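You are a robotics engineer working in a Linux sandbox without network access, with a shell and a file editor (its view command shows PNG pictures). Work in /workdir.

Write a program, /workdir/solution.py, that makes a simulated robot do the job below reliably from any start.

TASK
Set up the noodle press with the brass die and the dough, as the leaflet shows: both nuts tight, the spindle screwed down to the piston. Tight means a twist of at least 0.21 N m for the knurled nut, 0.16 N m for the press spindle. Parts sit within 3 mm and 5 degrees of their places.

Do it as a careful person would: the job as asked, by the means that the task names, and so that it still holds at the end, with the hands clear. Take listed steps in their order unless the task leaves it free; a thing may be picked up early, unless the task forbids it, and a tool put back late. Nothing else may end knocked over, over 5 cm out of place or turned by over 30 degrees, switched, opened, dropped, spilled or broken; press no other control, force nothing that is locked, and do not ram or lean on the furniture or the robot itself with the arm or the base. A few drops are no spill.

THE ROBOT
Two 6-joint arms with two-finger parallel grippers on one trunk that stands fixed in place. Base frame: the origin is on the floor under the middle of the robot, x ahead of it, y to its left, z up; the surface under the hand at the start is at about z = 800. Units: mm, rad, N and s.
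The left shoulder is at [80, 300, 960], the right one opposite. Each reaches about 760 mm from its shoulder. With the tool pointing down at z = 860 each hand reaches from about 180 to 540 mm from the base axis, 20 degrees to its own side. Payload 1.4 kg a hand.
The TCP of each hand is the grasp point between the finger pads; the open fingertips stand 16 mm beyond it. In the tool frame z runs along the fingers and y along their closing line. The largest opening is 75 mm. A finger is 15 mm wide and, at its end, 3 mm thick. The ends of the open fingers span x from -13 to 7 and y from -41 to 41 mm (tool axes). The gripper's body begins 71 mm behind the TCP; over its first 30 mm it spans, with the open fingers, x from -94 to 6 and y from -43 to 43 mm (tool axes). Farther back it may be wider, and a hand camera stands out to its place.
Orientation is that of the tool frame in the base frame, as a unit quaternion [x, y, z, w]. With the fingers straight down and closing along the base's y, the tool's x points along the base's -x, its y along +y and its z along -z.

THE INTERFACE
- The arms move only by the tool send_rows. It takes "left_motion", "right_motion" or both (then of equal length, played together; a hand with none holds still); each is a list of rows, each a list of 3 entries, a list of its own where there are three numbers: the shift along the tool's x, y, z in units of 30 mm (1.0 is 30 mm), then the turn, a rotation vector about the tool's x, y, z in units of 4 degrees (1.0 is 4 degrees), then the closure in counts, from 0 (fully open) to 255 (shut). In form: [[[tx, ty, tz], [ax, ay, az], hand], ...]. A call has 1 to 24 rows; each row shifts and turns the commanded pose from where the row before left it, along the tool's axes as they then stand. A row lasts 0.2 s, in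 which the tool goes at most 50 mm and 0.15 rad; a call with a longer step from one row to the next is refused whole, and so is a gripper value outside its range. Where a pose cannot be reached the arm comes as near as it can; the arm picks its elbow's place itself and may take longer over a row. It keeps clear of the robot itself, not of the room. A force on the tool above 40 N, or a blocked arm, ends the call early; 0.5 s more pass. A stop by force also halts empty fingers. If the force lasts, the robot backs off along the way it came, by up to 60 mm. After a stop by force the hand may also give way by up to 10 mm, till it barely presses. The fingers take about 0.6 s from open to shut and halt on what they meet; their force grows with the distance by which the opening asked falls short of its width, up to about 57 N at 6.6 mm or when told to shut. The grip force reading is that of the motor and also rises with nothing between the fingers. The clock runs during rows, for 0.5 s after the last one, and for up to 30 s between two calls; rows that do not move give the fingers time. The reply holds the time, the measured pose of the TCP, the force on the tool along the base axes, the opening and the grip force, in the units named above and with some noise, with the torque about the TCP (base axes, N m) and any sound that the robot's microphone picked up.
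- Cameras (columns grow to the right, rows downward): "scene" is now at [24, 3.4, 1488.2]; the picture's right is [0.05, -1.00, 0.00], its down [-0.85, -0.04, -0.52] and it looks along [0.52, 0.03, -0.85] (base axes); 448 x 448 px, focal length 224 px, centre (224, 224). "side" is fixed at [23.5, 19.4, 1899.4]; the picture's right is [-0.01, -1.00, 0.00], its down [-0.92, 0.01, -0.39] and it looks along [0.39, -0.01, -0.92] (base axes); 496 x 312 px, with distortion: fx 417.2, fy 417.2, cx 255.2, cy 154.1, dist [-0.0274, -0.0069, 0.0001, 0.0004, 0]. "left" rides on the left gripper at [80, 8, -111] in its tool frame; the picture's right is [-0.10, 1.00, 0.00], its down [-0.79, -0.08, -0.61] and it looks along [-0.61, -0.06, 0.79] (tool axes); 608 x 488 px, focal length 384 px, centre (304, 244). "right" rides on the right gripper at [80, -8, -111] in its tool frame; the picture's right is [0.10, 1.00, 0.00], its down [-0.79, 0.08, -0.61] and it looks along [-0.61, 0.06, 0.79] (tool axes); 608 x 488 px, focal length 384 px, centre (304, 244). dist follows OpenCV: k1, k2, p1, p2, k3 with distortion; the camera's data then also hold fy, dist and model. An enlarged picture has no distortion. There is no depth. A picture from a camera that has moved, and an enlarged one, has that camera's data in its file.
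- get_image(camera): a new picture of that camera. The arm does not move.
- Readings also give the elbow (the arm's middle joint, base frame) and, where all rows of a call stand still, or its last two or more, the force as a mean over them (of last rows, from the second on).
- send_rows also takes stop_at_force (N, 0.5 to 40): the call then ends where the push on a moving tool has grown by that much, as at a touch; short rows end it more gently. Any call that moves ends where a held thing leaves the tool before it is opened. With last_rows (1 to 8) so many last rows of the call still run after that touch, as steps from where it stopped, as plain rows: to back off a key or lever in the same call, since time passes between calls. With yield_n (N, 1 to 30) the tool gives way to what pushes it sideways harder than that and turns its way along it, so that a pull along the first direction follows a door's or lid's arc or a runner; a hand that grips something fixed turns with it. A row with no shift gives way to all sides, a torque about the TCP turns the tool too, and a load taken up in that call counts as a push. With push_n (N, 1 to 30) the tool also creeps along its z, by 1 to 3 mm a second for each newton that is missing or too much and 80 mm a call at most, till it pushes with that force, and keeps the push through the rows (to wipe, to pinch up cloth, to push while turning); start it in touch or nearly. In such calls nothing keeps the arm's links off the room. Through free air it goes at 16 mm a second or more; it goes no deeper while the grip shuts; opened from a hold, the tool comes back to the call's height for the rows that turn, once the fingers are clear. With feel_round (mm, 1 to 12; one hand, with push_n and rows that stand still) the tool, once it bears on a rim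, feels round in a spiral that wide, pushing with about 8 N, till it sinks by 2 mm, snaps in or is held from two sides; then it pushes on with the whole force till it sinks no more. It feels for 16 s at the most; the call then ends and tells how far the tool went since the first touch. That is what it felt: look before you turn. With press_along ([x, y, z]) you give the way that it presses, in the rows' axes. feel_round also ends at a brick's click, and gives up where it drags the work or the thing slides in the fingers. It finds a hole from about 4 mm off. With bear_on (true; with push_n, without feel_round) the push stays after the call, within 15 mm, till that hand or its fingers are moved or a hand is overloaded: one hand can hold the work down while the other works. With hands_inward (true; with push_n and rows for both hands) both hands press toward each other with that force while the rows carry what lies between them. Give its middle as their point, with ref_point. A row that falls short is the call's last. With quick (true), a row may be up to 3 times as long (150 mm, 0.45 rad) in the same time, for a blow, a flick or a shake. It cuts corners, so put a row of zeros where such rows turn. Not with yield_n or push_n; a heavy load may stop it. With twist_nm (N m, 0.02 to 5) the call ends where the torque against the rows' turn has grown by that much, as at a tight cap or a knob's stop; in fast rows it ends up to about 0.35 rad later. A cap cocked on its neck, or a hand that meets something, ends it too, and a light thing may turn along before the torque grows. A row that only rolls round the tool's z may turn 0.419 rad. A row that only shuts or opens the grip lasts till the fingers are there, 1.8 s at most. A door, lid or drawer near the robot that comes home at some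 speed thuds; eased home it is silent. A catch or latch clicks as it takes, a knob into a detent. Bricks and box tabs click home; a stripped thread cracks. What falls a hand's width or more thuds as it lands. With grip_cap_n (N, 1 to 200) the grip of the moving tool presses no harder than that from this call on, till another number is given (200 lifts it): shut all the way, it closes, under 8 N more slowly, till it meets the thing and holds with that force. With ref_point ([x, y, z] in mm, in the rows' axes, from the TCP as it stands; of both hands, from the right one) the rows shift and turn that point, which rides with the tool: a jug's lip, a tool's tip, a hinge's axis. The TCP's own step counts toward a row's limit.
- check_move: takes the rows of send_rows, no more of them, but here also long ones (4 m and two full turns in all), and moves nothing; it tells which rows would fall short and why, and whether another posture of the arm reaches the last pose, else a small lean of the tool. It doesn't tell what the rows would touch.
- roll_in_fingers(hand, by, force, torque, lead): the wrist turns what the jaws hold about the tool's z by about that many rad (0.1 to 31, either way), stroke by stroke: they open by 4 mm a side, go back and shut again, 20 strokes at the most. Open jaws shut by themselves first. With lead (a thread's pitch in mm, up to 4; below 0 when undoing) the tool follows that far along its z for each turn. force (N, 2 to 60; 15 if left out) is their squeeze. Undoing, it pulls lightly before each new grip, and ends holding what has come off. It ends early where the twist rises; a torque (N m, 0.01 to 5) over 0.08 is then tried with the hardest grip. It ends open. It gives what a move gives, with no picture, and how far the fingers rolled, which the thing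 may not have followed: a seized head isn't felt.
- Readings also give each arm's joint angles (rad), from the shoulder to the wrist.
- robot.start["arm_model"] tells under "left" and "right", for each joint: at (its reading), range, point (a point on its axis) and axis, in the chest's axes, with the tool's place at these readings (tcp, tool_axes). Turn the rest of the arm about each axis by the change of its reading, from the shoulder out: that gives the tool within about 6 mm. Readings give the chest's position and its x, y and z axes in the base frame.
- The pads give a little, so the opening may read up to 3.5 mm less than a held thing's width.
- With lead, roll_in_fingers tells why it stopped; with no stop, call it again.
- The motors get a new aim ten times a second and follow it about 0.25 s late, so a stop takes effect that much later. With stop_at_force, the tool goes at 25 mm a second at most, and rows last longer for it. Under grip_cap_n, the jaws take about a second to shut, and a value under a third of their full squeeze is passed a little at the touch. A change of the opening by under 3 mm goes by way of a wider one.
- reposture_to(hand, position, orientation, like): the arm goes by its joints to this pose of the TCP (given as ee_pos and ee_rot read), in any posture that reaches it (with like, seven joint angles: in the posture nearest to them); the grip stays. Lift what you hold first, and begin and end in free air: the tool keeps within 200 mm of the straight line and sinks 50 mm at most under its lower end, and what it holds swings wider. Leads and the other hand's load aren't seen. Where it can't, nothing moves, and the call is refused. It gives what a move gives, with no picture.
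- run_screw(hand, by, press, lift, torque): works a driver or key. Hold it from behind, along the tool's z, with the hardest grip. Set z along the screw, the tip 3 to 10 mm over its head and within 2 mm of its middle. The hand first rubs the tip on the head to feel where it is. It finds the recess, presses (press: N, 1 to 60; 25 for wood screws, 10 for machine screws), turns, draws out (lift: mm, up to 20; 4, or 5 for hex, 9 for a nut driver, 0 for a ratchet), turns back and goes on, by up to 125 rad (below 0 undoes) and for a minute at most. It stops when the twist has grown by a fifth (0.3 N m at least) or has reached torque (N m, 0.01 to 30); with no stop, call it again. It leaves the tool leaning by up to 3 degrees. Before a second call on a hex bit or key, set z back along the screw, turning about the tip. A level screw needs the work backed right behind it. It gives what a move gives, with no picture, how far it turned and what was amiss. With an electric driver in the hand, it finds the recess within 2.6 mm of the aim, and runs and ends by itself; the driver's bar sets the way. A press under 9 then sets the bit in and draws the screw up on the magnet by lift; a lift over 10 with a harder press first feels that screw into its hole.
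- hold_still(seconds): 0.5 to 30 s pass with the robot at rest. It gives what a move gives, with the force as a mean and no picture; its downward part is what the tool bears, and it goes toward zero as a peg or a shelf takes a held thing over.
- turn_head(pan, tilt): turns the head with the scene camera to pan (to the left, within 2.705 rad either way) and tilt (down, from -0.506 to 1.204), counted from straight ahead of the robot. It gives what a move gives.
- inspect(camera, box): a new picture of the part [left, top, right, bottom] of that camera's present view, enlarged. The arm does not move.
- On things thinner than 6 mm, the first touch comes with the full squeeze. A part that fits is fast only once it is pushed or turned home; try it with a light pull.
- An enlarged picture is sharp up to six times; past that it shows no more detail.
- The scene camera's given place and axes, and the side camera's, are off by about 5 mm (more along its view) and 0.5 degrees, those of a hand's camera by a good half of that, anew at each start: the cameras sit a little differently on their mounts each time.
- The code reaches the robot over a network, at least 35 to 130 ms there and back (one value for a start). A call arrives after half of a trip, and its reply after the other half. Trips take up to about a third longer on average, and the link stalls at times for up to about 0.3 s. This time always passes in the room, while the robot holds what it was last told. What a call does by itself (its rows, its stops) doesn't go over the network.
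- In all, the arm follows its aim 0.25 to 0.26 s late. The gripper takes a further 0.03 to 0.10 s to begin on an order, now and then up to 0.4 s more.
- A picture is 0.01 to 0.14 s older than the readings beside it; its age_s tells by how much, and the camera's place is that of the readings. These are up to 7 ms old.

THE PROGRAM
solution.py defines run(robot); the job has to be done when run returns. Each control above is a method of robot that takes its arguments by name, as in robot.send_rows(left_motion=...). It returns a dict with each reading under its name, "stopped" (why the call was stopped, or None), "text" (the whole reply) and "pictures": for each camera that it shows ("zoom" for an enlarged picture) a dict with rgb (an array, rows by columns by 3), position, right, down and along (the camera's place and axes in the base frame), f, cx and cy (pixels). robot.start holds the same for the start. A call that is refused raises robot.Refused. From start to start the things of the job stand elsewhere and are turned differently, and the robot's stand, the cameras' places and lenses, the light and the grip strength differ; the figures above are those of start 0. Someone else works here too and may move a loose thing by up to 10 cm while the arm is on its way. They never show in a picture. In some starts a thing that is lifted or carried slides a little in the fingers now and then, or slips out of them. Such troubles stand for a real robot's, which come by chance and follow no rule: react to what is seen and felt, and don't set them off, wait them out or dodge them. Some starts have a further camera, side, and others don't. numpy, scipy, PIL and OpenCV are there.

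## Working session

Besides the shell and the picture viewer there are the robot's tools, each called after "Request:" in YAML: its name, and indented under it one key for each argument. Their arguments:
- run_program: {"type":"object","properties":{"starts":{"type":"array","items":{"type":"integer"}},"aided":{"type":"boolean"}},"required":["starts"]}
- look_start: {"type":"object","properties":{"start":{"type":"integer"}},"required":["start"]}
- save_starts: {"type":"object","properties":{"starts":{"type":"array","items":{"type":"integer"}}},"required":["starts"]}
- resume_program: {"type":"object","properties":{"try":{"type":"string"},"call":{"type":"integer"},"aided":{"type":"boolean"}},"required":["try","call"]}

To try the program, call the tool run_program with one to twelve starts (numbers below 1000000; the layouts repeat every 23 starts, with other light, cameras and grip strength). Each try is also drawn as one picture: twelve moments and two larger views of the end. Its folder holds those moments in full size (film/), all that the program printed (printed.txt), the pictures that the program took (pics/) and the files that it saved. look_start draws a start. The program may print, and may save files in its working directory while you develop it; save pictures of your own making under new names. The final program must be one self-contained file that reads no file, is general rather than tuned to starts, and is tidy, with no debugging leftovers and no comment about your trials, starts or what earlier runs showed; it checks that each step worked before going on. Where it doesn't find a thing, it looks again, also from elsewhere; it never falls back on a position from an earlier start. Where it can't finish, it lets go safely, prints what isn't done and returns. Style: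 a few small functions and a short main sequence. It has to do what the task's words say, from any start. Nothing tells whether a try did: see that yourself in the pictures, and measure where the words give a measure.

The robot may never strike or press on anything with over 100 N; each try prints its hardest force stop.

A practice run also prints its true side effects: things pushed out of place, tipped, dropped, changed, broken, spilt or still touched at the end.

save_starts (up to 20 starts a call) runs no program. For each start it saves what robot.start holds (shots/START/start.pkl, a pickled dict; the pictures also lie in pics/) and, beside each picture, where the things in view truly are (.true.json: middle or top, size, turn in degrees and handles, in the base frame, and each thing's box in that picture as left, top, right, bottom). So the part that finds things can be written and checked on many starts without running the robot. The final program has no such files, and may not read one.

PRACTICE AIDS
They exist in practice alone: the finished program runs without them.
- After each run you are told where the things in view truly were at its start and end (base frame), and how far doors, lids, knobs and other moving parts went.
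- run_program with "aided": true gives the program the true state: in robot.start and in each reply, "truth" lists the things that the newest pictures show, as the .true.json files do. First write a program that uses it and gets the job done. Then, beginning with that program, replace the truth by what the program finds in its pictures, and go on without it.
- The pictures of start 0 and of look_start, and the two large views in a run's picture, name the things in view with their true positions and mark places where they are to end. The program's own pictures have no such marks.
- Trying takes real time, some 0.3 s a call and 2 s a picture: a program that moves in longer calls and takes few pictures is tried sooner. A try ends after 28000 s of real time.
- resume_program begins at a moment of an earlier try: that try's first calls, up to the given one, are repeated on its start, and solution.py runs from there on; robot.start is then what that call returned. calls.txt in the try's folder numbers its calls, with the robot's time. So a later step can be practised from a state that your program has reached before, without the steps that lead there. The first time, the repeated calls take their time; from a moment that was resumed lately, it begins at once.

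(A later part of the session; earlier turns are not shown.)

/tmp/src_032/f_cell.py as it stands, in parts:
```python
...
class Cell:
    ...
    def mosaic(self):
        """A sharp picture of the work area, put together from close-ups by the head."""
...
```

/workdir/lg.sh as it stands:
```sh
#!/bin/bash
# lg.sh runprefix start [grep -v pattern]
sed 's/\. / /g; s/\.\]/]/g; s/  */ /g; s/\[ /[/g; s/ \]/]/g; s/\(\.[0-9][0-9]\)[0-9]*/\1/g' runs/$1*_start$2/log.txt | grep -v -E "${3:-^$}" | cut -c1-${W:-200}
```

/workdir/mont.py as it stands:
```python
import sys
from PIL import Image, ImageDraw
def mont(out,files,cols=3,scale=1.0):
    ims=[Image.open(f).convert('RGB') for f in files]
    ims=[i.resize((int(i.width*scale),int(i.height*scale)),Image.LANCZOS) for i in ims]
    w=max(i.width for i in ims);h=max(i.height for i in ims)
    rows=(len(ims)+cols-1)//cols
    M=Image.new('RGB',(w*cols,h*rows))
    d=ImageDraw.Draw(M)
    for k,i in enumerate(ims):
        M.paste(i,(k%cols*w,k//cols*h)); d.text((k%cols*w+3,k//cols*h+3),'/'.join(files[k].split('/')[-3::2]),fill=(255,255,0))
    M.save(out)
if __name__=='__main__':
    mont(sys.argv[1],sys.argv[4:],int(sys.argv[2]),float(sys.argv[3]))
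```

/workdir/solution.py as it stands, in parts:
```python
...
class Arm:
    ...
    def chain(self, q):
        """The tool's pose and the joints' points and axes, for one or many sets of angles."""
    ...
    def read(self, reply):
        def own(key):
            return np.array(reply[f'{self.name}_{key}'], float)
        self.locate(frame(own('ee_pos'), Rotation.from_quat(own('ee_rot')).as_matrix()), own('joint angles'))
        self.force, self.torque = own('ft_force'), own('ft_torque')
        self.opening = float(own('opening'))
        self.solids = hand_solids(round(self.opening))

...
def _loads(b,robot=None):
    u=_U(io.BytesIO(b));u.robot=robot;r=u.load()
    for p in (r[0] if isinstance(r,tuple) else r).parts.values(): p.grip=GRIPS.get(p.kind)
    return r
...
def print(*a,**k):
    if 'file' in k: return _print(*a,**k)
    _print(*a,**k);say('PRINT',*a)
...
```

```bash
cd /workdir; W=150 ./lg.sh 032 104 | awk '$1>=1816' | head -75;  W=150 ./lg.sh 032 106 | grep -E "STRAIN|PRINT|STOP|STROKES"
```

```text
 1816 #942 grip 0 -> 55.9 54.0 F [-2.9 -0.5 0.3]
 1821 #943 swing 13 did -90 M 0.07 
 1822 #944 grip 75 -> 75.1 0.1 F [-0.3 0 -0.5]
 1822 #944 level 172.32
 1826 #946 fit 293 r f383 spindle+ q 0.38 own 0.51 z 1.0W [0.1 1.1 0] [0.3 0.3 -0.2] [0.8 0.1 8.2]
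 1826 #947 fit 294 s f1278 spindle+ q 0.63 own 0.56 z 1.7 [0.1 -0 -0] [-0 -0 0]
 1826 #948 fit 295 l f1866 spindle+ q 0.63 own 0.67 z 1.1W [0.1 -0.4 -0] [0.1 -0.1 0] [1.2 0.1 0.2 -9.8 -15.5 -1.2]
 1826 #948 lower 0 [0.5 0.8 -2.2]
 1833 #949 grip 0 -> 15.1 53.8 F [-3.6 -1.2 -0.7]
 1838 #950 swing 14 did -89 M 0.16 
 1839 #951 grip 75 -> 75.0 0.1 F [-0.7 -1.3 -0.4]
 1839 #951 level 171.74
 1843 #953 fit 296 r f383 spindle+ q 0.40 own 0.52 z 1.6W [0.3 0.4 -0.3] [0.4 -0 -0.2] [-0.5 19.5]
 1843 #954 fit 297 s f1261 spindle+ q 0.62 own 0.37 z 1.4W [0.3 1 0.8] [-0 -0 0.1]
 1843 #955 fit 298 l f1866 spindle+ q 0.61 own 0.55 z 1.7 [0.4 0.4 0.1] [0 0 -0] [1 0.6 0.4 0.8 1.1 -8.8 0.4]
 1843 #955 lower 0 [1.1 0.3 1.5]
 1850 #956 grip 0 -> 56.0 54.2 F [-3.5 -0.5 0.2]
 1852 #957 STOP stopped in row 4 (right hand): the torque grew by the amount asked; th
 1853 #958 swing 28 did -4 M -0.19 STOP
 1854 #959 grip 75 -> 74.6 0.0 F [0.1 -0.5 -0.6]
 1854 #959 level 171.42
 1855 #961 fit 299 r f383 spindle+ q 0.41 own 0.48 z 1.7W [0 0.8 -0.5] [-0 0.2 -0.6] [-0.6 20.6]
 1855 #962 fit 300 s f1261 spindle+ q 0.62 own 0.39 z 1.6W [0.2 0.2 0.8] [-0 -0 0.1]
 1855 #963 fit 301 l f1891 spindle+ q 0.61 own 0.60 z 1.3W [-0.8 1 0.3] [-0.1 0.1 0.2] [1 0.4 0.2 0.5 1 -13.3 0]
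 1855 #963 lower 0 [-2 0.7 -1.8]
 1864 #964 grip 0 -> 56.2 54.3 F [-3.3 -1.1 -0.6]
 1876 #974 STRAIN 0.36 after -11 55.4
 1877 #975 grip 75 -> 74.6 0.1 F [0.1 -0.7 -0.3]
 1877 #975 level 171.56
 1878 #977 fit 302 r f383 spindle+ q 0.43 own 0.72 z 2.0W [1.1 1.5 1.7] [1.8 1.4 2.3] [-9.4 3 3.5]
 1878 #978 fit 303 s f1261 spindle+ q 0.63 own 0.18 z 0.3 [0.3 -0 -0] [-0 -0 0] [1.5 0.9 -0.2]
 1878 #979 fit 304 l f1881 spindle+ q 0.61 own 0.51 z 1.3W [-0.9 1.1 0.2] [0 -0.1 0.1] [1.6 1.4 1.4 1.8 2.2 -6.1 1.8]
 1878 #979 lower 0 [3.3 -2.3 0.9]
 1887 #980 grip 0 -> 55.5 53.6 F [3.1 1.1 0.1]
 1890 #981 swing 12 did -71 M 0.39 
 1891 #982 grip 75 -> 74.5 1.3 F [-3 -0.8 -1.2]
 1891 #982 level 171.17
 1894 #985 fit 305 r f383 spindle+ q 0.11 own 0.14 z 3.1 [0 0 0] [0 0 0]
 1894 #986 fit 306 s f1261 spindle+ q 0.01 own 0.00 z 0.0 [0 0 0] [0 0 0]
 1894 #987 fit 307 l f1910 spindle+ q 0.13 own 0.22 z 2.9W [0 0 0] [0 0 0]
 1894 #987 PRINT trouble: the spindle or the stand is not where it was
 1905 #988 grip 75 -> 74.7 1.0 F [1.5 2.1 0]
 1914 #992 CHECKPOINT spindle_992
 1914 #993 fit 308 s f1261 spindle+ q 0.08 own 0.12 z 1.4 [0 0 0] [0 0 0]
 1914 #994 fit 309 l f1910 spindle+ q 0.14 own 0.29 z 3.9W [0 0 0] [0 0 0]
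 1914 #995 fit 310 r f1910 spindle+ q 0.14 own 0.28 z 2.7 [0 0 0] [0 0 0]
 1914 #1004 SURVEY 50s stand 43 [485 84] spindle 7 [565 62] spindle 16 [564 60] unknown ['spindle']
 1914 #1004 LOOK AROUND spindle
 1978 #1007 fit 311 r f383 stand+ q 0.33 own 0.39 z 1.7 [-0.1 -1.9 -2.1] [-0.2 -2 -1.9]
 2001 #1013 fit 312 l f383 spindle q 0.37 own 0.37 z 1.1 [3.2 1.8 0.2]
 2001 #1013 PLAN spindle 
 2001 #1013 PRINT trouble: no hand can take the spindle
 2025 #1014 grip 75 -> 74.5 0.0 F [0.3 0.6 -0.6]
 2032 #1017 CHECKPOINT spindle_1017
 2032 #1026 SURVEY 28s spindle 5 [341 43] spindle 16 [563 61] unknown ['spindle']
 2032 #1026 LOOK AROUND spindle
 2032 #1027 fit 313 r f383 stand+ q 0.36 own 0.43 z 1.2 [0.2 0.2 0.2] [0.2 0.2 0.2]
 2092 #1033 fit 314 l f383 spindle q 0.33 own 0.33 z 1.1 [2.4 2 0.2]
 2092 #1033 PLAN spindle 
 2092 #1033 PRINT trouble: no hand can take the spindle
 2123 #1034 grip 75 -> 74.5 0.1 F [-0.9 -0.6 -0.2]
 2129 #1037 CHECKPOINT spindle_1037
 2129 #1046 SURVEY 32s spindle 7 [563 61] spindle 17 [563 61] unknown ['spindle']
 2129 #1046 LOOK AROUND spindle
 2129 #1047 fit 315 r f383 stand+ q 0.36 own 0.42 z 1.2 [0 0.2 0.1] [0 0.2 0.1]
 2216 #1056 fit 316 l f383 stand+ q 0.55 own 0.67 z 0.7 [-0.4 -0.5 -0.6] [-0.3 -0.6 -0.4]
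 2252 #1062 fit 317 r f383 spindle q 0.31 own 0.31 z 0.5 [-1.7 -0.4 -0.2]
 2252 #1062 PLAN spindle 
 2252 #1062 PRINT trouble: no hand can take the spindle
 2278 #1063 grip 75 -> 74.5 0.2 F [-0.3 0.2 -0.1]
 2284 #1066 CHECKPOINT spindle_1066
 2284 #1075 SURVEY 30s spindle 7 [563 61] spindle 27 [654 -20] unknown ['spindle']
 2284 #1075 LOOK AROUND spindle
 2284 #1076 fit 318 r f383 stand+ q 0.34 own 0.39 z 1.3 [-0.7 -1.3 -1.6] [-0.6 -1.3 -1.4]
 2364 #1085 fit 319 l f383 stand+ q 0.55 own 0.66 z 1.1 [-0.9 0 -0.2] [-0.9 -0 -0.1]
 306 #192 PRINT trouble: the piston is not where it was
 551 #365 STROKES right [68 90 -20]
 826 #478 STOP stopped in row 20 (right hand): the torque grew by the amount asked; t
 827 #479 swing 32 did -65 M 0.00 STOP
 846 #494 STRAIN 0.54 after -12 27.9
 847 #495 PRINT the nut is tight: the twist read 0.54 N m
 922 #550 STROKES left [60 40 -80]
 1190 #660 STOP stopped in row 9 (left hand): the torque grew by the amount asked; the
 1190 #661 swing 35 did -26 M 0.20 STOP
 1210 #677 STRAIN 0.50 after -10 28.8
 1210 #678 PRINT the second nut is tight: the twist read 0.50 N m
 1258 #718 PRINT trouble: the right hand cannot reach
 1411 #800 STROKES left [60 20 -70]
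 1458 #821 STOP stopped in row 4 (left hand): the torque grew by the amount asked; the
 1459 #822 swing 14 did -7 M 0.03 STOP
 1480 #838 STRAIN 0.10 after -11 56.9
 1740 #950 STOP stopped in row 12 (left hand): the torque grew by the amount asked; th
 1741 #951 swing 25 did -39 M 0.03 STOP
 1755 #962 STRAIN 0.87 after -3 15.3
 1756 #963 PRINT the spindle is tight: the twist read 0.87 N m
```

```bash
cd /workdir; python3 mont.py v/a.png 3 0.8 runs/032_start102/f221.jpg runs/032_start102/f223.jpg runs/032_start102/f231.jpg; grep -n "inspect\|get_image" runs/032_start102/calls.txt | sed -n 1,2p; ls runs/032_start102/pics | grep -E "^0?75[0-9]"
```

```text
2:2 2.5 s get_image
11:11 17.8 s inspect
750_zoom.json
750_zoom.png
755_left.json
755_left.png
756_zoom.json
756_zoom.png
```

View /workdir/v/a.png

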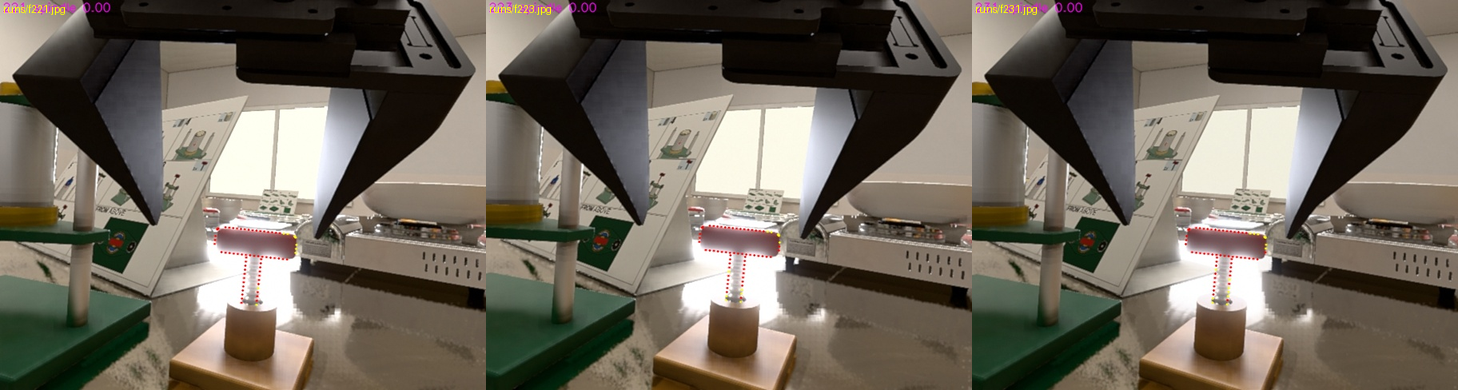

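```bash
cd /workdir; W=150 ./lg.sh 032 93 | grep -v -E "line_up|lower" | awk '/PRINT|PLAN|DONE|SURVEY|ASIDE|STOP|SOUND/' | head -70; echo; W=150 ./lg.sh 032 94 | sed -n '/DONE piston/,$p' | head -45; for s in 96 100; do echo $s; W=150 ./lg.sh 032 $s | grep -B5 -A4 "slipped"; done
```

```text
 18 #20 SURVEY 62s stand 71 [444 108] leaflet 69 [667 205] block 65 [466 -129] spindle 79 [467 -129] yoke 70 [306 -68] die 55 [267 355] board 75 [411 
 18 #20 PLAN die 0.85 left 10 0.71 left 28 [500 240 800]
 96 #40 STOP stopped in row 6 (left hand): the held thing left the tool; the comman
 97 #41 PRINT trouble: the die slipped out
 101 #43 PRINT trouble: the left hand finds no free way
 101 #43 SURVEY 1s unknown ['die']
 101 #43 PRINT trouble: the left hand finds no free way
 106 #45 PRINT trouble: the left hand finds no free way
 106 #45 SURVEY 1s unknown ['die']
 106 #45 PRINT trouble: the left hand finds no free way
 111 #47 PRINT trouble: the left hand finds no free way
 111 #47 SURVEY 1s unknown ['die']
 111 #47 PRINT trouble: the left hand finds no free way
 123 #60 SURVEY 6s die 54 [268 358] unknown []
 123 #60 PLAN die 0.40 left 10 0.71 left 28 [400 -20 800]
 181 #83 PLAN die 0.71 left 28 
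 249 #124 DONE die [-0.3 0.1 78.3] tilt 0.2
 256 #135 SURVEY 4s unknown []
 256 #135 PLAN barrel 0.98 left 20 
 323 #178 DONE barrel [-0.8 0.9 88.4] tilt 0.1
 323 #187 SURVEY 3s unknown []
 323 #187 PLAN dough 0.43 right 52 
 397 #228 DONE dough [0 0 88] tilt 0.0
 402 #240 SURVEY 3s unknown []
 402 #240 PLAN piston 0.98 left 20 
 467 #282 DONE piston [-0.9 0.7 136.8] tilt 1.8
 467 #291 SURVEY 3s unknown []
 467 #291 PLAN yoke 0.87 left 28 
 558 #343 DONE yoke [0.2 -0.1 174.3] tilt 0.1
 558 #352 SURVEY 2s unknown []
 558 #352 PLAN nut 1.00 right 10 0.89 left 28 [340 -40 801]
 604 #373 PLAN nut 0.95 left 20 
 637 #394 STOP stopped in row 10 (left hand): the held thing left the tool; the comma
 637 #394 SOUND thud None
 638 #395 PRINT trouble: the nut slipped out
 646 #408 SURVEY 13s nut 36 [189 203] unknown []
 646 #408 PLAN nut 
 646 #408 PRINT trouble: no hand can take the nut
 646 #417 SURVEY 12s nut 30 [524 189] unknown []
 646 #417 PLAN nut 0.94 left 20 
 687 #422 PRINT trouble: the nut is not where it was
 695 #435 SURVEY 12s nut 29 [536 279] unknown ['nut']
 712 #439 PLAN nut 0.95 right 35 0.89 left 28 [340 -40 801]
 750 #451 PRINT trouble: the nut is not where it was
 759 #464 SURVEY 11s nut 29 [535 279] unknown ['nut']
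 776 #468 PLAN nut 0.94 right 41 0.89 left 28 [340 -40 801]
 804 #475 PRINT trouble: the nut is not where it was
 814 #488 SURVEY 10s nut 31 [679 -326] unknown []
 814 #488 PLAN nut 0.94 right 41 0.89 left 28 [340 -40 801]
 840 #497 PRINT trouble: the nut is not where it was
 849 #510 SURVEY 10s nut 29 [548 60] unknown ['nut']
 866 #514 PLAN nut 0.86 left 35 
 884 #518 PRINT trouble: the nut is not where it was
 894 #532 SURVEY 10s nut 29 [535 279] unknown ['nut']
 922 #539 PLAN nut 1.00 right 10 0.76 left 46 [280 -100 801]
 945 #546 PRINT trouble: the nut is not where it was
 956 #550 PRINT not done: nut, second nut, spindle

 346 #213 DONE piston [0.3 -0.2 137.1] tilt 3.0
 346 #213 CHECKPOINT yoke_213
 346 #222 SURVEY 3s unknown []
 346 #222 PLAN yoke 0.85 right 28 
 346 #223 fit 62 l f383 stand+ q 0.58 own 0.64 z 2.1 [-0.3 -0 0] [-0.3 0 0.1]
 361 #226 fit 63 r f383 stand+ q 0.62 own 0.69 z 3.9W [16.9 16.1 10.5] [14.1 14.3 7.3]
 365 #227 grip 56 -> 56.0 0.0 F [0 0 -0.3]
 368 #230 fit 64 r f383 yoke q 0.67 own 0.67 z 4.4 [6 1.3 0.5]
 372 #233 fit 65 r f383 yoke q 0.63 own 0.63 z 1.2 [-0.2 0 -0.2]
 375 #234 line_up 1 2.7 -> 0.6
 375 #235 fit 66 r f383 yoke q 0.70 own 0.70 z 1.1 [-1 -0.2 -0.1]
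 380 #238 lower 3 [-2.1 1.3 -0.7]
 380 #239 fit 67 r f383 yoke q 0.65 own 0.65 z 1.5 [1.1 -0.7 0.4]
 382 #240 grip 30 -> 30.2 0.1 F [-2 -0.6 1.5]
 383 #241 grip 0 -> 24.6 59.2 F [-1.6 -0.4 4.3]
 385 #243 fit 68 r f383 yoke q 0.68 own 0.68 z 3.9 [0.4 0.1 0]
 393 #247 lower 2 [-8.6 -8.2 -4.5]
 393 #248 fit 69 r f383 yoke+ q 0.56 own 0.65 z 2.6 [-0 -0.1 0.3] [-1.9 -0 -1.3]
 393 #249 fit 70 l f1366 yoke+ q 0.52 own 0.55 z 1.9 [-0.2 -0.1 -0.1] [-0 0 0.1]
 399 #251 lower 0 [-4.3 -2.7 -3.6]
 399 #252 fit 71 r f383 yoke+ q 0.59 own 0.68 z 3.0 [-0 0 -0] [0.9 -0.8 -0.3]
 399 #253 fit 72 l f1405 yoke+ q 0.53 own 0.62 z 1.6 [0.2 -0.2 0] [0.1 0 0.1]
 410 #257 line_up 4 4.0 -> 0.2
 410 #258 fit 73 r f383 yoke+ q 0.58 own 0.65 z 4.4 [0 0 -0.1] [1.2 -0.1 -0.3]
 410 #259 fit 74 l f1380 yoke+ q 0.51 own 0.56 z 1.9 [-0.1 -0.3 0] [-0 -0.1 0.1]
 410 #259 HOVER [-1 -0.2 199.7] tilt 1.1
 414 #260 rise -18.7 did -12.0 [-0.8 -0.9 -0.3]
 419 #262 fit 75 r f383 yoke+ q 0.56 own 0.67 z 3.4 [-0 -0.4 -0.4] [-0.2 -0.8 -0]
 419 #263 fit 76 l f1449 yoke+ q 0.46 own 0.48 z 2.5 [-0.4 1 0.4] [0.1 -0 0.2]
 431 #269 lower 3 [-5 -4.9 5.6]
 431 #270 fit 77 r f383 yoke+ q 0.56 own 0.62 z 2.3 [-0 0 0.2] [-0.7 2 1]
 431 #271 fit 78 l f1397 yoke+ q 0.52 own 0.57 z 2.1 [-0 -0.7 -0.2] [-0.1 -0 0.1]
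 444 #276 STOP stopped in row 5 (right hand): the held thing left the tool; the comma
 445 #277 PRINT trouble: the yoke slipped out
 446 #278 grip 30.0 -> 30.0 0.1 F [1 1 0.7]
 453 #282 CHECKPOINT yoke_282
 453 #291 SURVEY 21s yoke 18 [432 -101] unknown ['yoke']
 453 #291 LOOK AROUND yoke
 453 #292 fit 79 r f383 stand+ q 0.48 own 0.61 z 1.6 [-2.1 -1.7 -1.7] [-1.9 -1.6 -1.6]
 524 #301 fit 80 l f383 stand+ q 0.60 own 0.70 z 1.1 [0.7 -0.5 -0.6] [0.5 -0.4 -0.4]
 556 #307 fit 81 r f383 yoke q 0.43 own 0.43 z 0.7 [-1.8 0.6 0.7]
 556 #307 PLAN yoke 0.94 left 41 
 573 #311 fit 82 r f383 stand+ q 0.49 own 0.63 z 0.7 [-0.5 -0.6 -0.6] [-0.5 -0.6 -0.6]
 575 #312 grip 56 -> 55.8 0.1 F [-0.4 -1 -1]
 580 #315 fit 83 l f383 yoke q 0.07 own 0.07 z 1.5 [0 0 0]
96
 553 #329 line_up 10 3.3 -> 1.2
 553 #330 fit 88 r f383 yoke+ q 0.56 own 0.52 z 3.1W [0.2 -4.7 -1.3] [1.7 -0.2 -0.8]
 553 #331 fit 89 l f1422 yoke+ q 0.40 own 0.32 z 2.4 [-0.4 0.4 0] [-0.2 0 -0.1]
 560 #332 STOP stopped in row 5 (right hand): the held thing left the tool; the comma
 560 #332 SOUND thud None
 560 #333 PRINT trouble: the yoke slipped out
 561 #334 grip 30.1 -> 30.0 0.0 F [1.4 0.6 0.5]
 569 #338 CHECKPOINT yoke_338
 569 #347 SURVEY 17s yoke 59 [655 31] unknown []
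 569 #347 PLAN yoke 0.77 left 46 
100
 90 #39 fit 5 l f383 die q 0.53 own 0.53 z 0.5 [-0.5 0.1 -0]
 92 #40 grip 64 -> 63.6 0.2 F [-0.8 0.2 0.7]
 93 #41 grip 0 -> 58.9 30.6 F [-0.6 -0.5 1.4]
 95 #43 fit 6 l f383 die q 0.54 own 0.54 z 0.3 [-0 -0.2 -0]
 99 #44 STOP stopped in row 10 (left hand): the held thing left the tool; the comma
 100 #45 PRINT trouble: the die slipped out
 101 #46 grip 30.2 -> 30.1 0.0 F [0 0 0.7]
 110 #49 CHECKPOINT die_49
 110 #60 SURVEY 7s die 65 [287 359] unknown []
 110 #60 PLAN die 0.40 left 20 
--
 1239 #716 lower 3 [-1.4 0.5 -0.8]
 1239 #717 fit 202 r f383 spindle q 0.32 own 0.32 z 1.0W [0.3 -1.3 -0.6] [2 0.4 0.2 1.2]
 1241 #718 grip 60 -> 59.6 0.0 F [-1.5 1.1 -0.4]
 1242 #719 grip 0 -> 55.0 52.1 F [-1.9 0.9 0.2]
 1245 #720 STOP stopped in row 11 (right hand): the held thing left the tool; the comm
 1246 #721 PRINT trouble: the spindle slipped out
 1247 #722 grip 30.2 -> 29.8 0.0 F [0.1 1.1 0.5]
 1253 #725 CHECKPOINT spindle_725
 1253 #736 SURVEY 6s spindle 71 [480 -288] unknown []
 1253 #736 PLAN spindle 0.47 right 68 
```

```bash
cd /workdir; ls runs/032_start93/mosaic* runs/032_start94/mosaic* | tr '\n' ' '; python3 - <<'E'
import cv2,glob,re
o=[]
for s in (93,94):
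    f=sorted(glob.glob(f'runs/032_start{s}/mosaic*.jpg'),key=lambda x:int(re.findall(r'mosaic(\d+)',x)[0]))[-2]
    im=cv2.imread(f);o.append(im[100:700,500:1400])
cv2.imwrite('v/a.png',cv2.hconcat(o))
E
awk '$1>=955 && $1<=982' runs/032_start104/joints.txt | awk '{print $1,$15,$16,$17,"M",$18,$19,$20}'
```

```text
runs/032_start93/mosaic.pkl runs/032_start93/mosaic0.jpg runs/032_start93/mosaic1.jpg runs/032_start93/mosaic10.jpg runs/032_start93/mosaic11.jpg runs/032_start93/mosaic12.jpg runs/032_start93/mosaic13.jpg runs/032_start93/mosaic2.jpg runs/032_start93/mosaic3.jpg runs/032_start93/mosaic4.jpg runs/032_start93/mosaic5.jpg runs/032_start93/mosaic6.jpg runs/032_start93/mosaic7.jpg runs/032_start93/mosaic8.jpg runs/032_start93/mosaic9.jpg runs/032_start94/mosaic.pkl runs/032_start94/mosaic0.jpg runs/032_start94/mosaic1.jpg runs/032_start94/mosaic10.jpg runs/032_start94/mosaic11.jpg runs/032_start94/mosaic2.jpg runs/032_start94/mosaic3.jpg runs/032_start94/mosaic4.jpg runs/032_start94/mosaic5.jpg runs/032_start94/mosaic6.jpg runs/032_start94/mosaic7.jpg runs/032_start94/mosaic8.jpg runs/032_start94/mosaic9.jpg 956 -3.5 -0.5 0.2 M 0.06 -0.02 -0.04
958 0.9 1.7 0.9 M 0.11 0.08 -0.19
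959 0.1 -0.5 -0.6 M -0.03 0.04 0.02
960 -4.3 -0.8 -1.9 M 0.0 -0.03 -0.02
964 -3.3 -1.1 -0.6 M 0.02 -0.04 -0.05
965 4.4 2.3 1.6 M 0.0 0.05 0.21
966 3.5 1.6 1.6 M 0.0 -0.07 0.21
967 5.0 1.0 1.2 M -0.1 0.02 0.23
968 4.7 1.7 0.7 M -0.01 -0.03 0.26
969 4.1 1.7 0.1 M 0.05 0.0 0.29
970 4.1 1.7 0.7 M 0.04 0.02 0.28
971 5.0 1.4 1.3 M 0.06 0.05 0.3
972 4.2 1.4 0.5 M 0.1 0.09 0.31
973 4.2 1.8 1.2 M 0.09 0.03 0.35
975 0.1 -0.7 -0.3 M 0.0 -0.01 -0.02
976 3.4 1.8 0.8 M -0.01 0.03 0.04
980 3.1 1.1 0.1 M 0.08 0.02 0.21
981 -3.8 -0.2 -0.3 M -0.45 -0.17 0.39
982 -3.0 -0.8 -1.2 M 0.0 0.01 0.04
```

View /workdir/v/a.png

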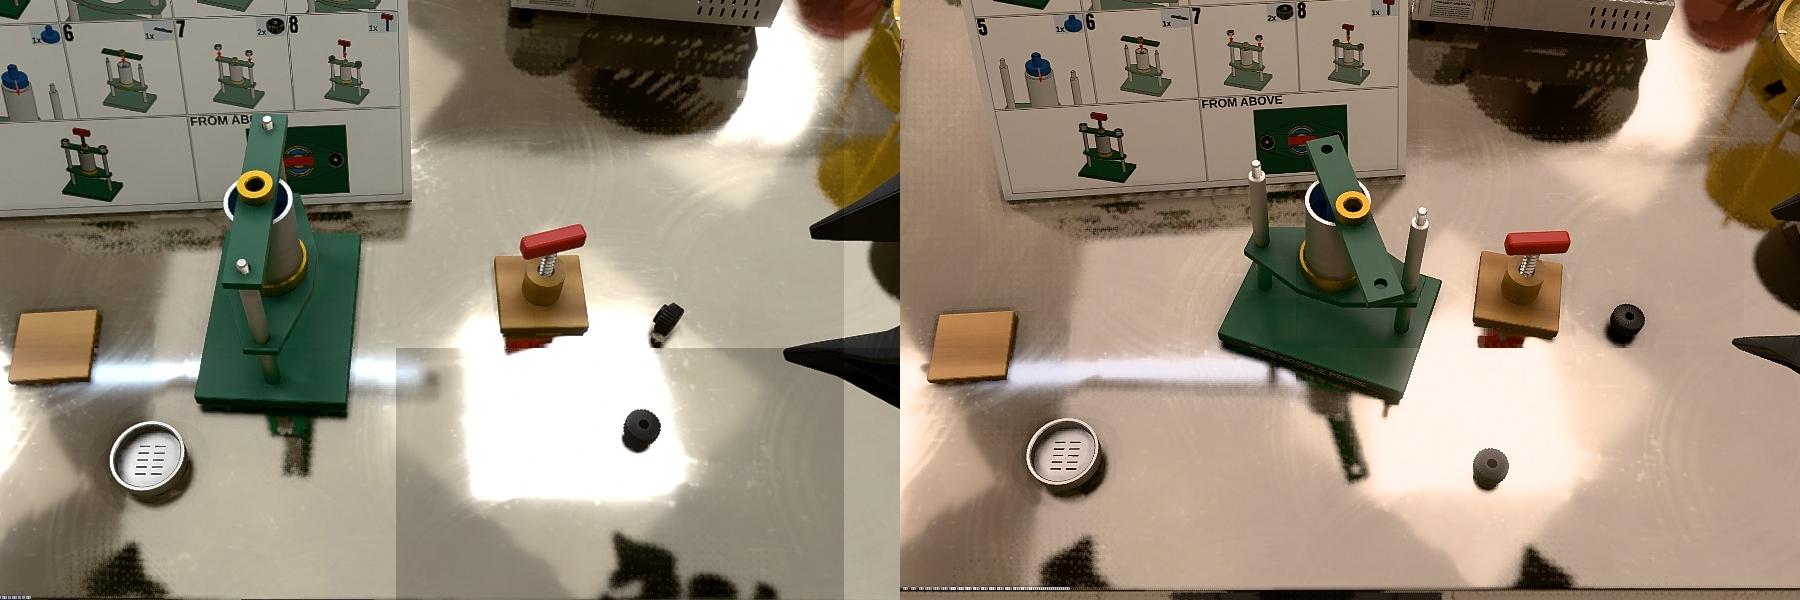

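```bash
cd /workdir; cat > dev/q3.py <<'E'
import sys,os,glob,numpy as np
os.makedirs('/tmp/q',exist_ok=True);os.chdir('/tmp/q')
G={'__name__':'solution'};exec(compile(open('/workdir/solution.py').read(),'/workdir/solution.py','exec'),G);globals().update({k:v for k,v in G.items() if not k.startswith('__')})
run,ck,a,b=sys.argv[1:5]
cell=_loads(open(f'/workdir/runs/{run}/ck_{ck}.pkl','rb').read())[0]
for r in np.loadtxt(f'/workdir/runs/{run}/joints.txt'):
    if int(a)<=r[0]<=int(b):
        arm=cell.arms[int(r[1]<0)];T=arm.chain(r[8:14])[0];A=arm.chain(r[2:8])[0]
        print(int(r[0]),T[:3,3].round(1),'aim-',(A[:3,3]-T[:3,3]).round(1),'q',(r[8:14]).round(3),'F',r[14:17],'M',r[17:20])
E
python3 dev/q3.py 032_start94 yoke_213 250 278; echo; python3 dev/q3.py 032_start96 $(ls runs/032_start96/ck_yoke_* | head -1 | sed 's/.*ck_//;s/.pkl//') 300 334;  W=150 ./lg.sh 032 96 | awk '$1>=470 && $1<=561'; python3 mont.py v/a.png 3 0.9 runs/032_start94/f07{5,6,7,8}.jpg runs/032_start96/f08{8,9}.jpg
```

```text
251 [ 445.1  -21.9 1029.2] aim- [1.7 1.5 7.2] q [0.61 0.51 1.02 1.09 1.58 0.2 ] F [-1.8 -0.8 -3.8] M [ 0.05 -0.02  0.  ]
254 [ 443.2  -22.7 1023.8] aim- [-1.1 -0.7  6. ] q [0.61 0.52 1.03 1.08 1.58 0.2 ] F [ 0.6  0.  -2.4] M [ 0.04 -0.05  0.01]
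255 [ 444.5  -21.8 1024.9] aim- [-0.3 -0.4  5.4] q [0.61 0.52 1.03 1.08 1.58 0.2 ] F [-0.1  0.  -1.7] M [ 0.06 -0.02  0.03]
256 [ 447.   -20.6 1028.3] aim- [ 0.2 -3.2  3.3] q [0.61 0.52 1.02 1.07 1.58 0.2 ] F [ 0.8  1.2 -2.5] M [ 0.08 -0.01  0.02]
257 [ 447.7  -19.9 1031.8] aim- [-3.7  1.2  0.6] q [0.61 0.52 1.01 1.08 1.58 0.2 ] F [ 1.4 -0.1 -1.6] M [ 0.07 -0.05  0.  ]
260 [ 449.3  -19.5 1019.4] aim- [ 5.4  4.8 -7.7] q [0.61 0.54 1.02 1.07 1.58 0.2 ] F [-0.8 -0.9 -0.3] M [-0.15  0.1   0.01]
261 [ 450.1  -18.3 1015.1] aim- [ 4.5  3.7 -3.4] q [0.61 0.55 1.02 1.07 1.58 0.2 ] F [-1.  -0.5 -0.8] M [-0.18  0.08  0.01]
264 [ 448.8  -19.  1027.6] aim- [ 0.7  0.6 28. ] q [0.61 0.53 1.01 1.07 1.58 0.2 ] F [ 2.4  2.  -2.1] M [-0.01  0.01 -0.01]
266 [ 444.3  -22.1 1023.9] aim- [ 3.1  2.5 11.6] q [0.61 0.43 1.18 0.95 1.58 0.2 ] F [-0.3  0.3 -1.7] M [ 0.04 -0.02  0.02]
267 [ 442.6  -24.  1039.4] aim- [-0.4  0.6 25.4] q [0.61 0.4  1.18 0.95 1.58 0.2 ] F [ 1.7  0.7 -1.6] M [ 0.01 -0.03  0.01]
268 [ 444.6  -22.6 1022.5] aim- [3.5 2.7 6.7] q [0.61 0.44 1.18 0.95 1.58 0.2 ] F [-1.7 -2.2 -4.7] M [ 0.04 -0.05 -0.01]
269 [ 442.5  -23.8 1038.1] aim- [ 0.   0.  25.3] q [0.61 0.4  1.18 0.95 1.58 0.2 ] F [ 2.6  1.5 -1. ] M [-0.03  0.01  0.03]
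272 [ 442.4  -20.9 1027.9] aim- [ 2.3 -0.1  0.6] q [0.62 0.43 1.18 0.95 1.59 0.2 ] F [-0.8 -1.1 -3.1] M [ 0.08 -0.05  0.02]
273 [ 445.4  -20.8 1036.7] aim- [-0.7  1.9 -5.4] q [0.62 0.41 1.18 0.94 1.59 0.2 ] F [-1.6 -0.5 -1.3] M [ 0.03 -0.05  0.01]
274 [ 445.2  -20.9 1038.6] aim- [-2.   1.   5.8] q [0.62 0.41 1.17 0.94 1.59 0.2 ] F [ 1.4  0.2 -1.5] M [ 0.04 -0.06  0.  ]
275 [ 446.6  -22.9 1038.9] aim- [-3.   2.6  6.7] q [0.61 0.41 1.17 0.94 1.59 0.2 ] F [ 1.7  0.3 -1.3] M [ 0.02 -0.07  0.01]
278 [ 453.9  -21.4 1045.5] aim- [ 3.   1.6 11.7] q [0.6  0.41 1.16 0.92 1.58 0.2 ] F [1.  1.  0.7] M [-0.03  0.03  0.  ]

301 [ 341.3 -309.8  824.3] aim- [-0.7 -1.1 -3.5] q [-0.05  0.11  2.36  0.39  1.39 -0.64] F [-0.2  0.7  1.2] M [0.   0.   0.01]
303 [ 341.3 -309.8  824.3] aim- [-0.7 -1.  -3.5] q [-0.05  0.11  2.36  0.39  1.39 -0.64] F [-0.6  0.9  0.4] M [-0.02  0.01  0.02]
304 [ 341.6 -310.2  824.3] aim- [-1.  -0.7 -3.6] q [-0.05  0.11  2.36  0.39  1.39 -0.64] F [0.1 0.5 1.5] M [-0.11  0.01  0.01]
305 [ 334.2 -309.1  845.1] aim- [11.4 -1.8 16.6] q [-0.05  0.07  2.31  0.53  1.39 -0.64] F [ 1.   0.4 -4.2] M [ 0.   -0.06 -0.01]
308 [ 419.6  -46.3 1050.6] aim- [1.5 0.6 2.4] q [0.63 0.54 0.85 1.35 1.64 0.09] F [ 0.4  0.1 -2. ] M [0.   0.05 0.02]
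310 [ 419.4  -46.8 1053.2] aim- [-1.9 -2.5 26.2] q [0.63 0.54 0.85 1.35 1.64 0.09] F [ 2.1  2.7 -2.7] M [-0.04 -0.03 -0.01]
312 [ 418.2  -47.1 1055.5] aim- [-1.7 -3.2 29. ] q [0.63 0.53 0.85 1.35 1.64 0.09] F [ 0.8  1.8 -3.5] M [-0.01 -0.05 -0.02]
317 [ 436.1  -41.7 1033.3] aim- [2.6 0.5 8.6] q [0.62 0.6  0.83 1.31 1.62 0.05] F [ 0.2 -0.1 -3.3] M [-0.02  0.03  0.  ]
320 [ 434.6  -41.9 1029.9] aim- [-3.9 -0.6  4. ] q [0.62 0.6  0.84 1.31 1.62 0.03] F [ 1.  -0.5 -1.4] M [ 0.04 -0.04  0.04]
321 [ 434.2  -41.5 1025.8] aim- [-2.1 -0.3  8. ] q [0.62 0.6  0.86 1.3  1.61 0.03] F [ 1.9  1.2 -1.1] M [ 0.03 -0.02  0.04]
323 [ 436.1  -41.  1027.9] aim- [-2.2  0.9 -5.4] q [0.62 0.6  0.85 1.3  1.62 0.03] F [ 0.9  0.7 -2.2] M [ 0.02  0.02 -0.02]
324 [ 434.9  -39.4 1028.7] aim- [-0.9  0.2 -4.1] q [0.62 0.6  0.84 1.31 1.62 0.03] F [ 1.3 -0.2 -1.5] M [0.08 0.   0.01]
325 [ 437.1  -41.  1033.1] aim- [-2.2  2.  -7. ] q [0.61 0.59 0.84 1.3  1.61 0.03] F [ 0.2 -1.1 -1.5] M [ 0.04 -0.01  0.  ]
326 [ 435.5  -38.5 1032.4] aim- [-2.4 -1.   6.3] q [0.62 0.59 0.85 1.29 1.61 0.03] F [ 2.   0.8 -1.4] M [ 0.04 -0.01  0.  ]
327 [ 437.2  -39.8 1032.1] aim- [-3.9  0.1  6.3] q [0.62 0.59 0.85 1.29 1.61 0.03] F [ 2.5  2.6 -0.9] M [ 0.03 -0.01  0.03]
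328 [ 436.9  -37.9 1034.4] aim- [-0.2  1.2  4.9] q [0.62 0.59 0.84 1.29 1.62 0.03] F [ 0.5  0.3 -2.2] M [0.03 0.   0.05]
329 [ 435.5  -38.4 1034.3] aim- [-2.9 -1.5  3.6] q [0.62 0.59 0.84 1.3  1.62 0.03] F [ 0.8  1.4 -0.6] M [ 0.06 -0.02  0.04]
334 [ 457.4  -58.6 1062.2] aim- [ 2.2  0.7 10.7] q [0.53 0.52 0.87 1.22 1.53 0.02] F [1.4 0.6 0.5] M [0.01 0.03 0.  ]
 487 #291 fit 78 r f383 stand+ q 0.36 own 0.41 z 5.1W [-19.1 -16.9 -25.6] [-20 -15.5 -23.2]
 491 #292 grip 56 -> 56.0 0.1 F [0.6 -0.6 -1.5]
 495 #295 fit 79 r f383 yoke q 0.52 own 0.52 z 1.4 [-1.7 -0.1 -1.1]
 499 #298 fit 80 r f383 yoke q 0.57 own 0.57 z 2.1 [-1.8 -1.2 -0.4]
 502 #299 line_up 1 2.6 -> 1.1
 502 #300 fit 81 r f383 yoke q 0.57 own 0.57 z 1.2 [-0.9 -0.4 -0.5]
 504 #301 lower 1 [-1.5 0.8 -0.9]
 504 #302 fit 82 r f383 yoke q 0.49 own 0.49 z 0.9 [0.6 0.4 0.2]
 506 #303 grip 30 -> 30.0 0.0 F [-0.6 0.9 0.4]
 507 #304 grip 0 -> 25.1 51.9 F [0.1 0.5 1.5]
 509 #306 fit 83 r f383 yoke q 0.53 own 0.53 z 0.6 [0.4 0.3 -0.2]
 521 #313 lower 4 [-15.2 -9.9 -4.4]
 521 #314 fit 84 r f383 yoke+ q 0.49 own 0.38 z 3.8W [0.7 -3.6 0.5] [-2.8 -3.9 0.4]
 521 #315 fit 85 l f1405 yoke+ q 0.40 own 0.32 z 3.1 [-2.1 0.3 -7.9] [-1.9 1.3 -7.8]
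 530 #317 lower 0 [-2 -2.9 0.8]
 530 #318 fit 86 r f383 yoke+ q 0.56 own 0.51 z 3.0 [-0.3 -0.5 0.5] [0.6 -1.2 0.2]
 530 #319 fit 87 l f1364 yoke+ q 0.41 own 0.36 z 1.7 [-0 0.6 -0.3] [-0 0.2 -0.5]
 553 #329 line_up 10 3.3 -> 1.2
 553 #330 fit 88 r f383 yoke+ q 0.56 own 0.52 z 3.1W [0.2 -4.7 -1.3] [1.7 -0.2 -0.8]
 553 #331 fit 89 l f1422 yoke+ q 0.40 own 0.32 z 2.4 [-0.4 0.4 0] [-0.2 0 -0.1]
 560 #332 STOP stopped in row 5 (right hand): the held thing left the tool; the comma
 560 #332 SOUND thud None
 560 #333 PRINT trouble: the yoke slipped out
 561 #334 grip 30.1 -> 30.0 0.0 F [1.4 0.6 0.5]
```

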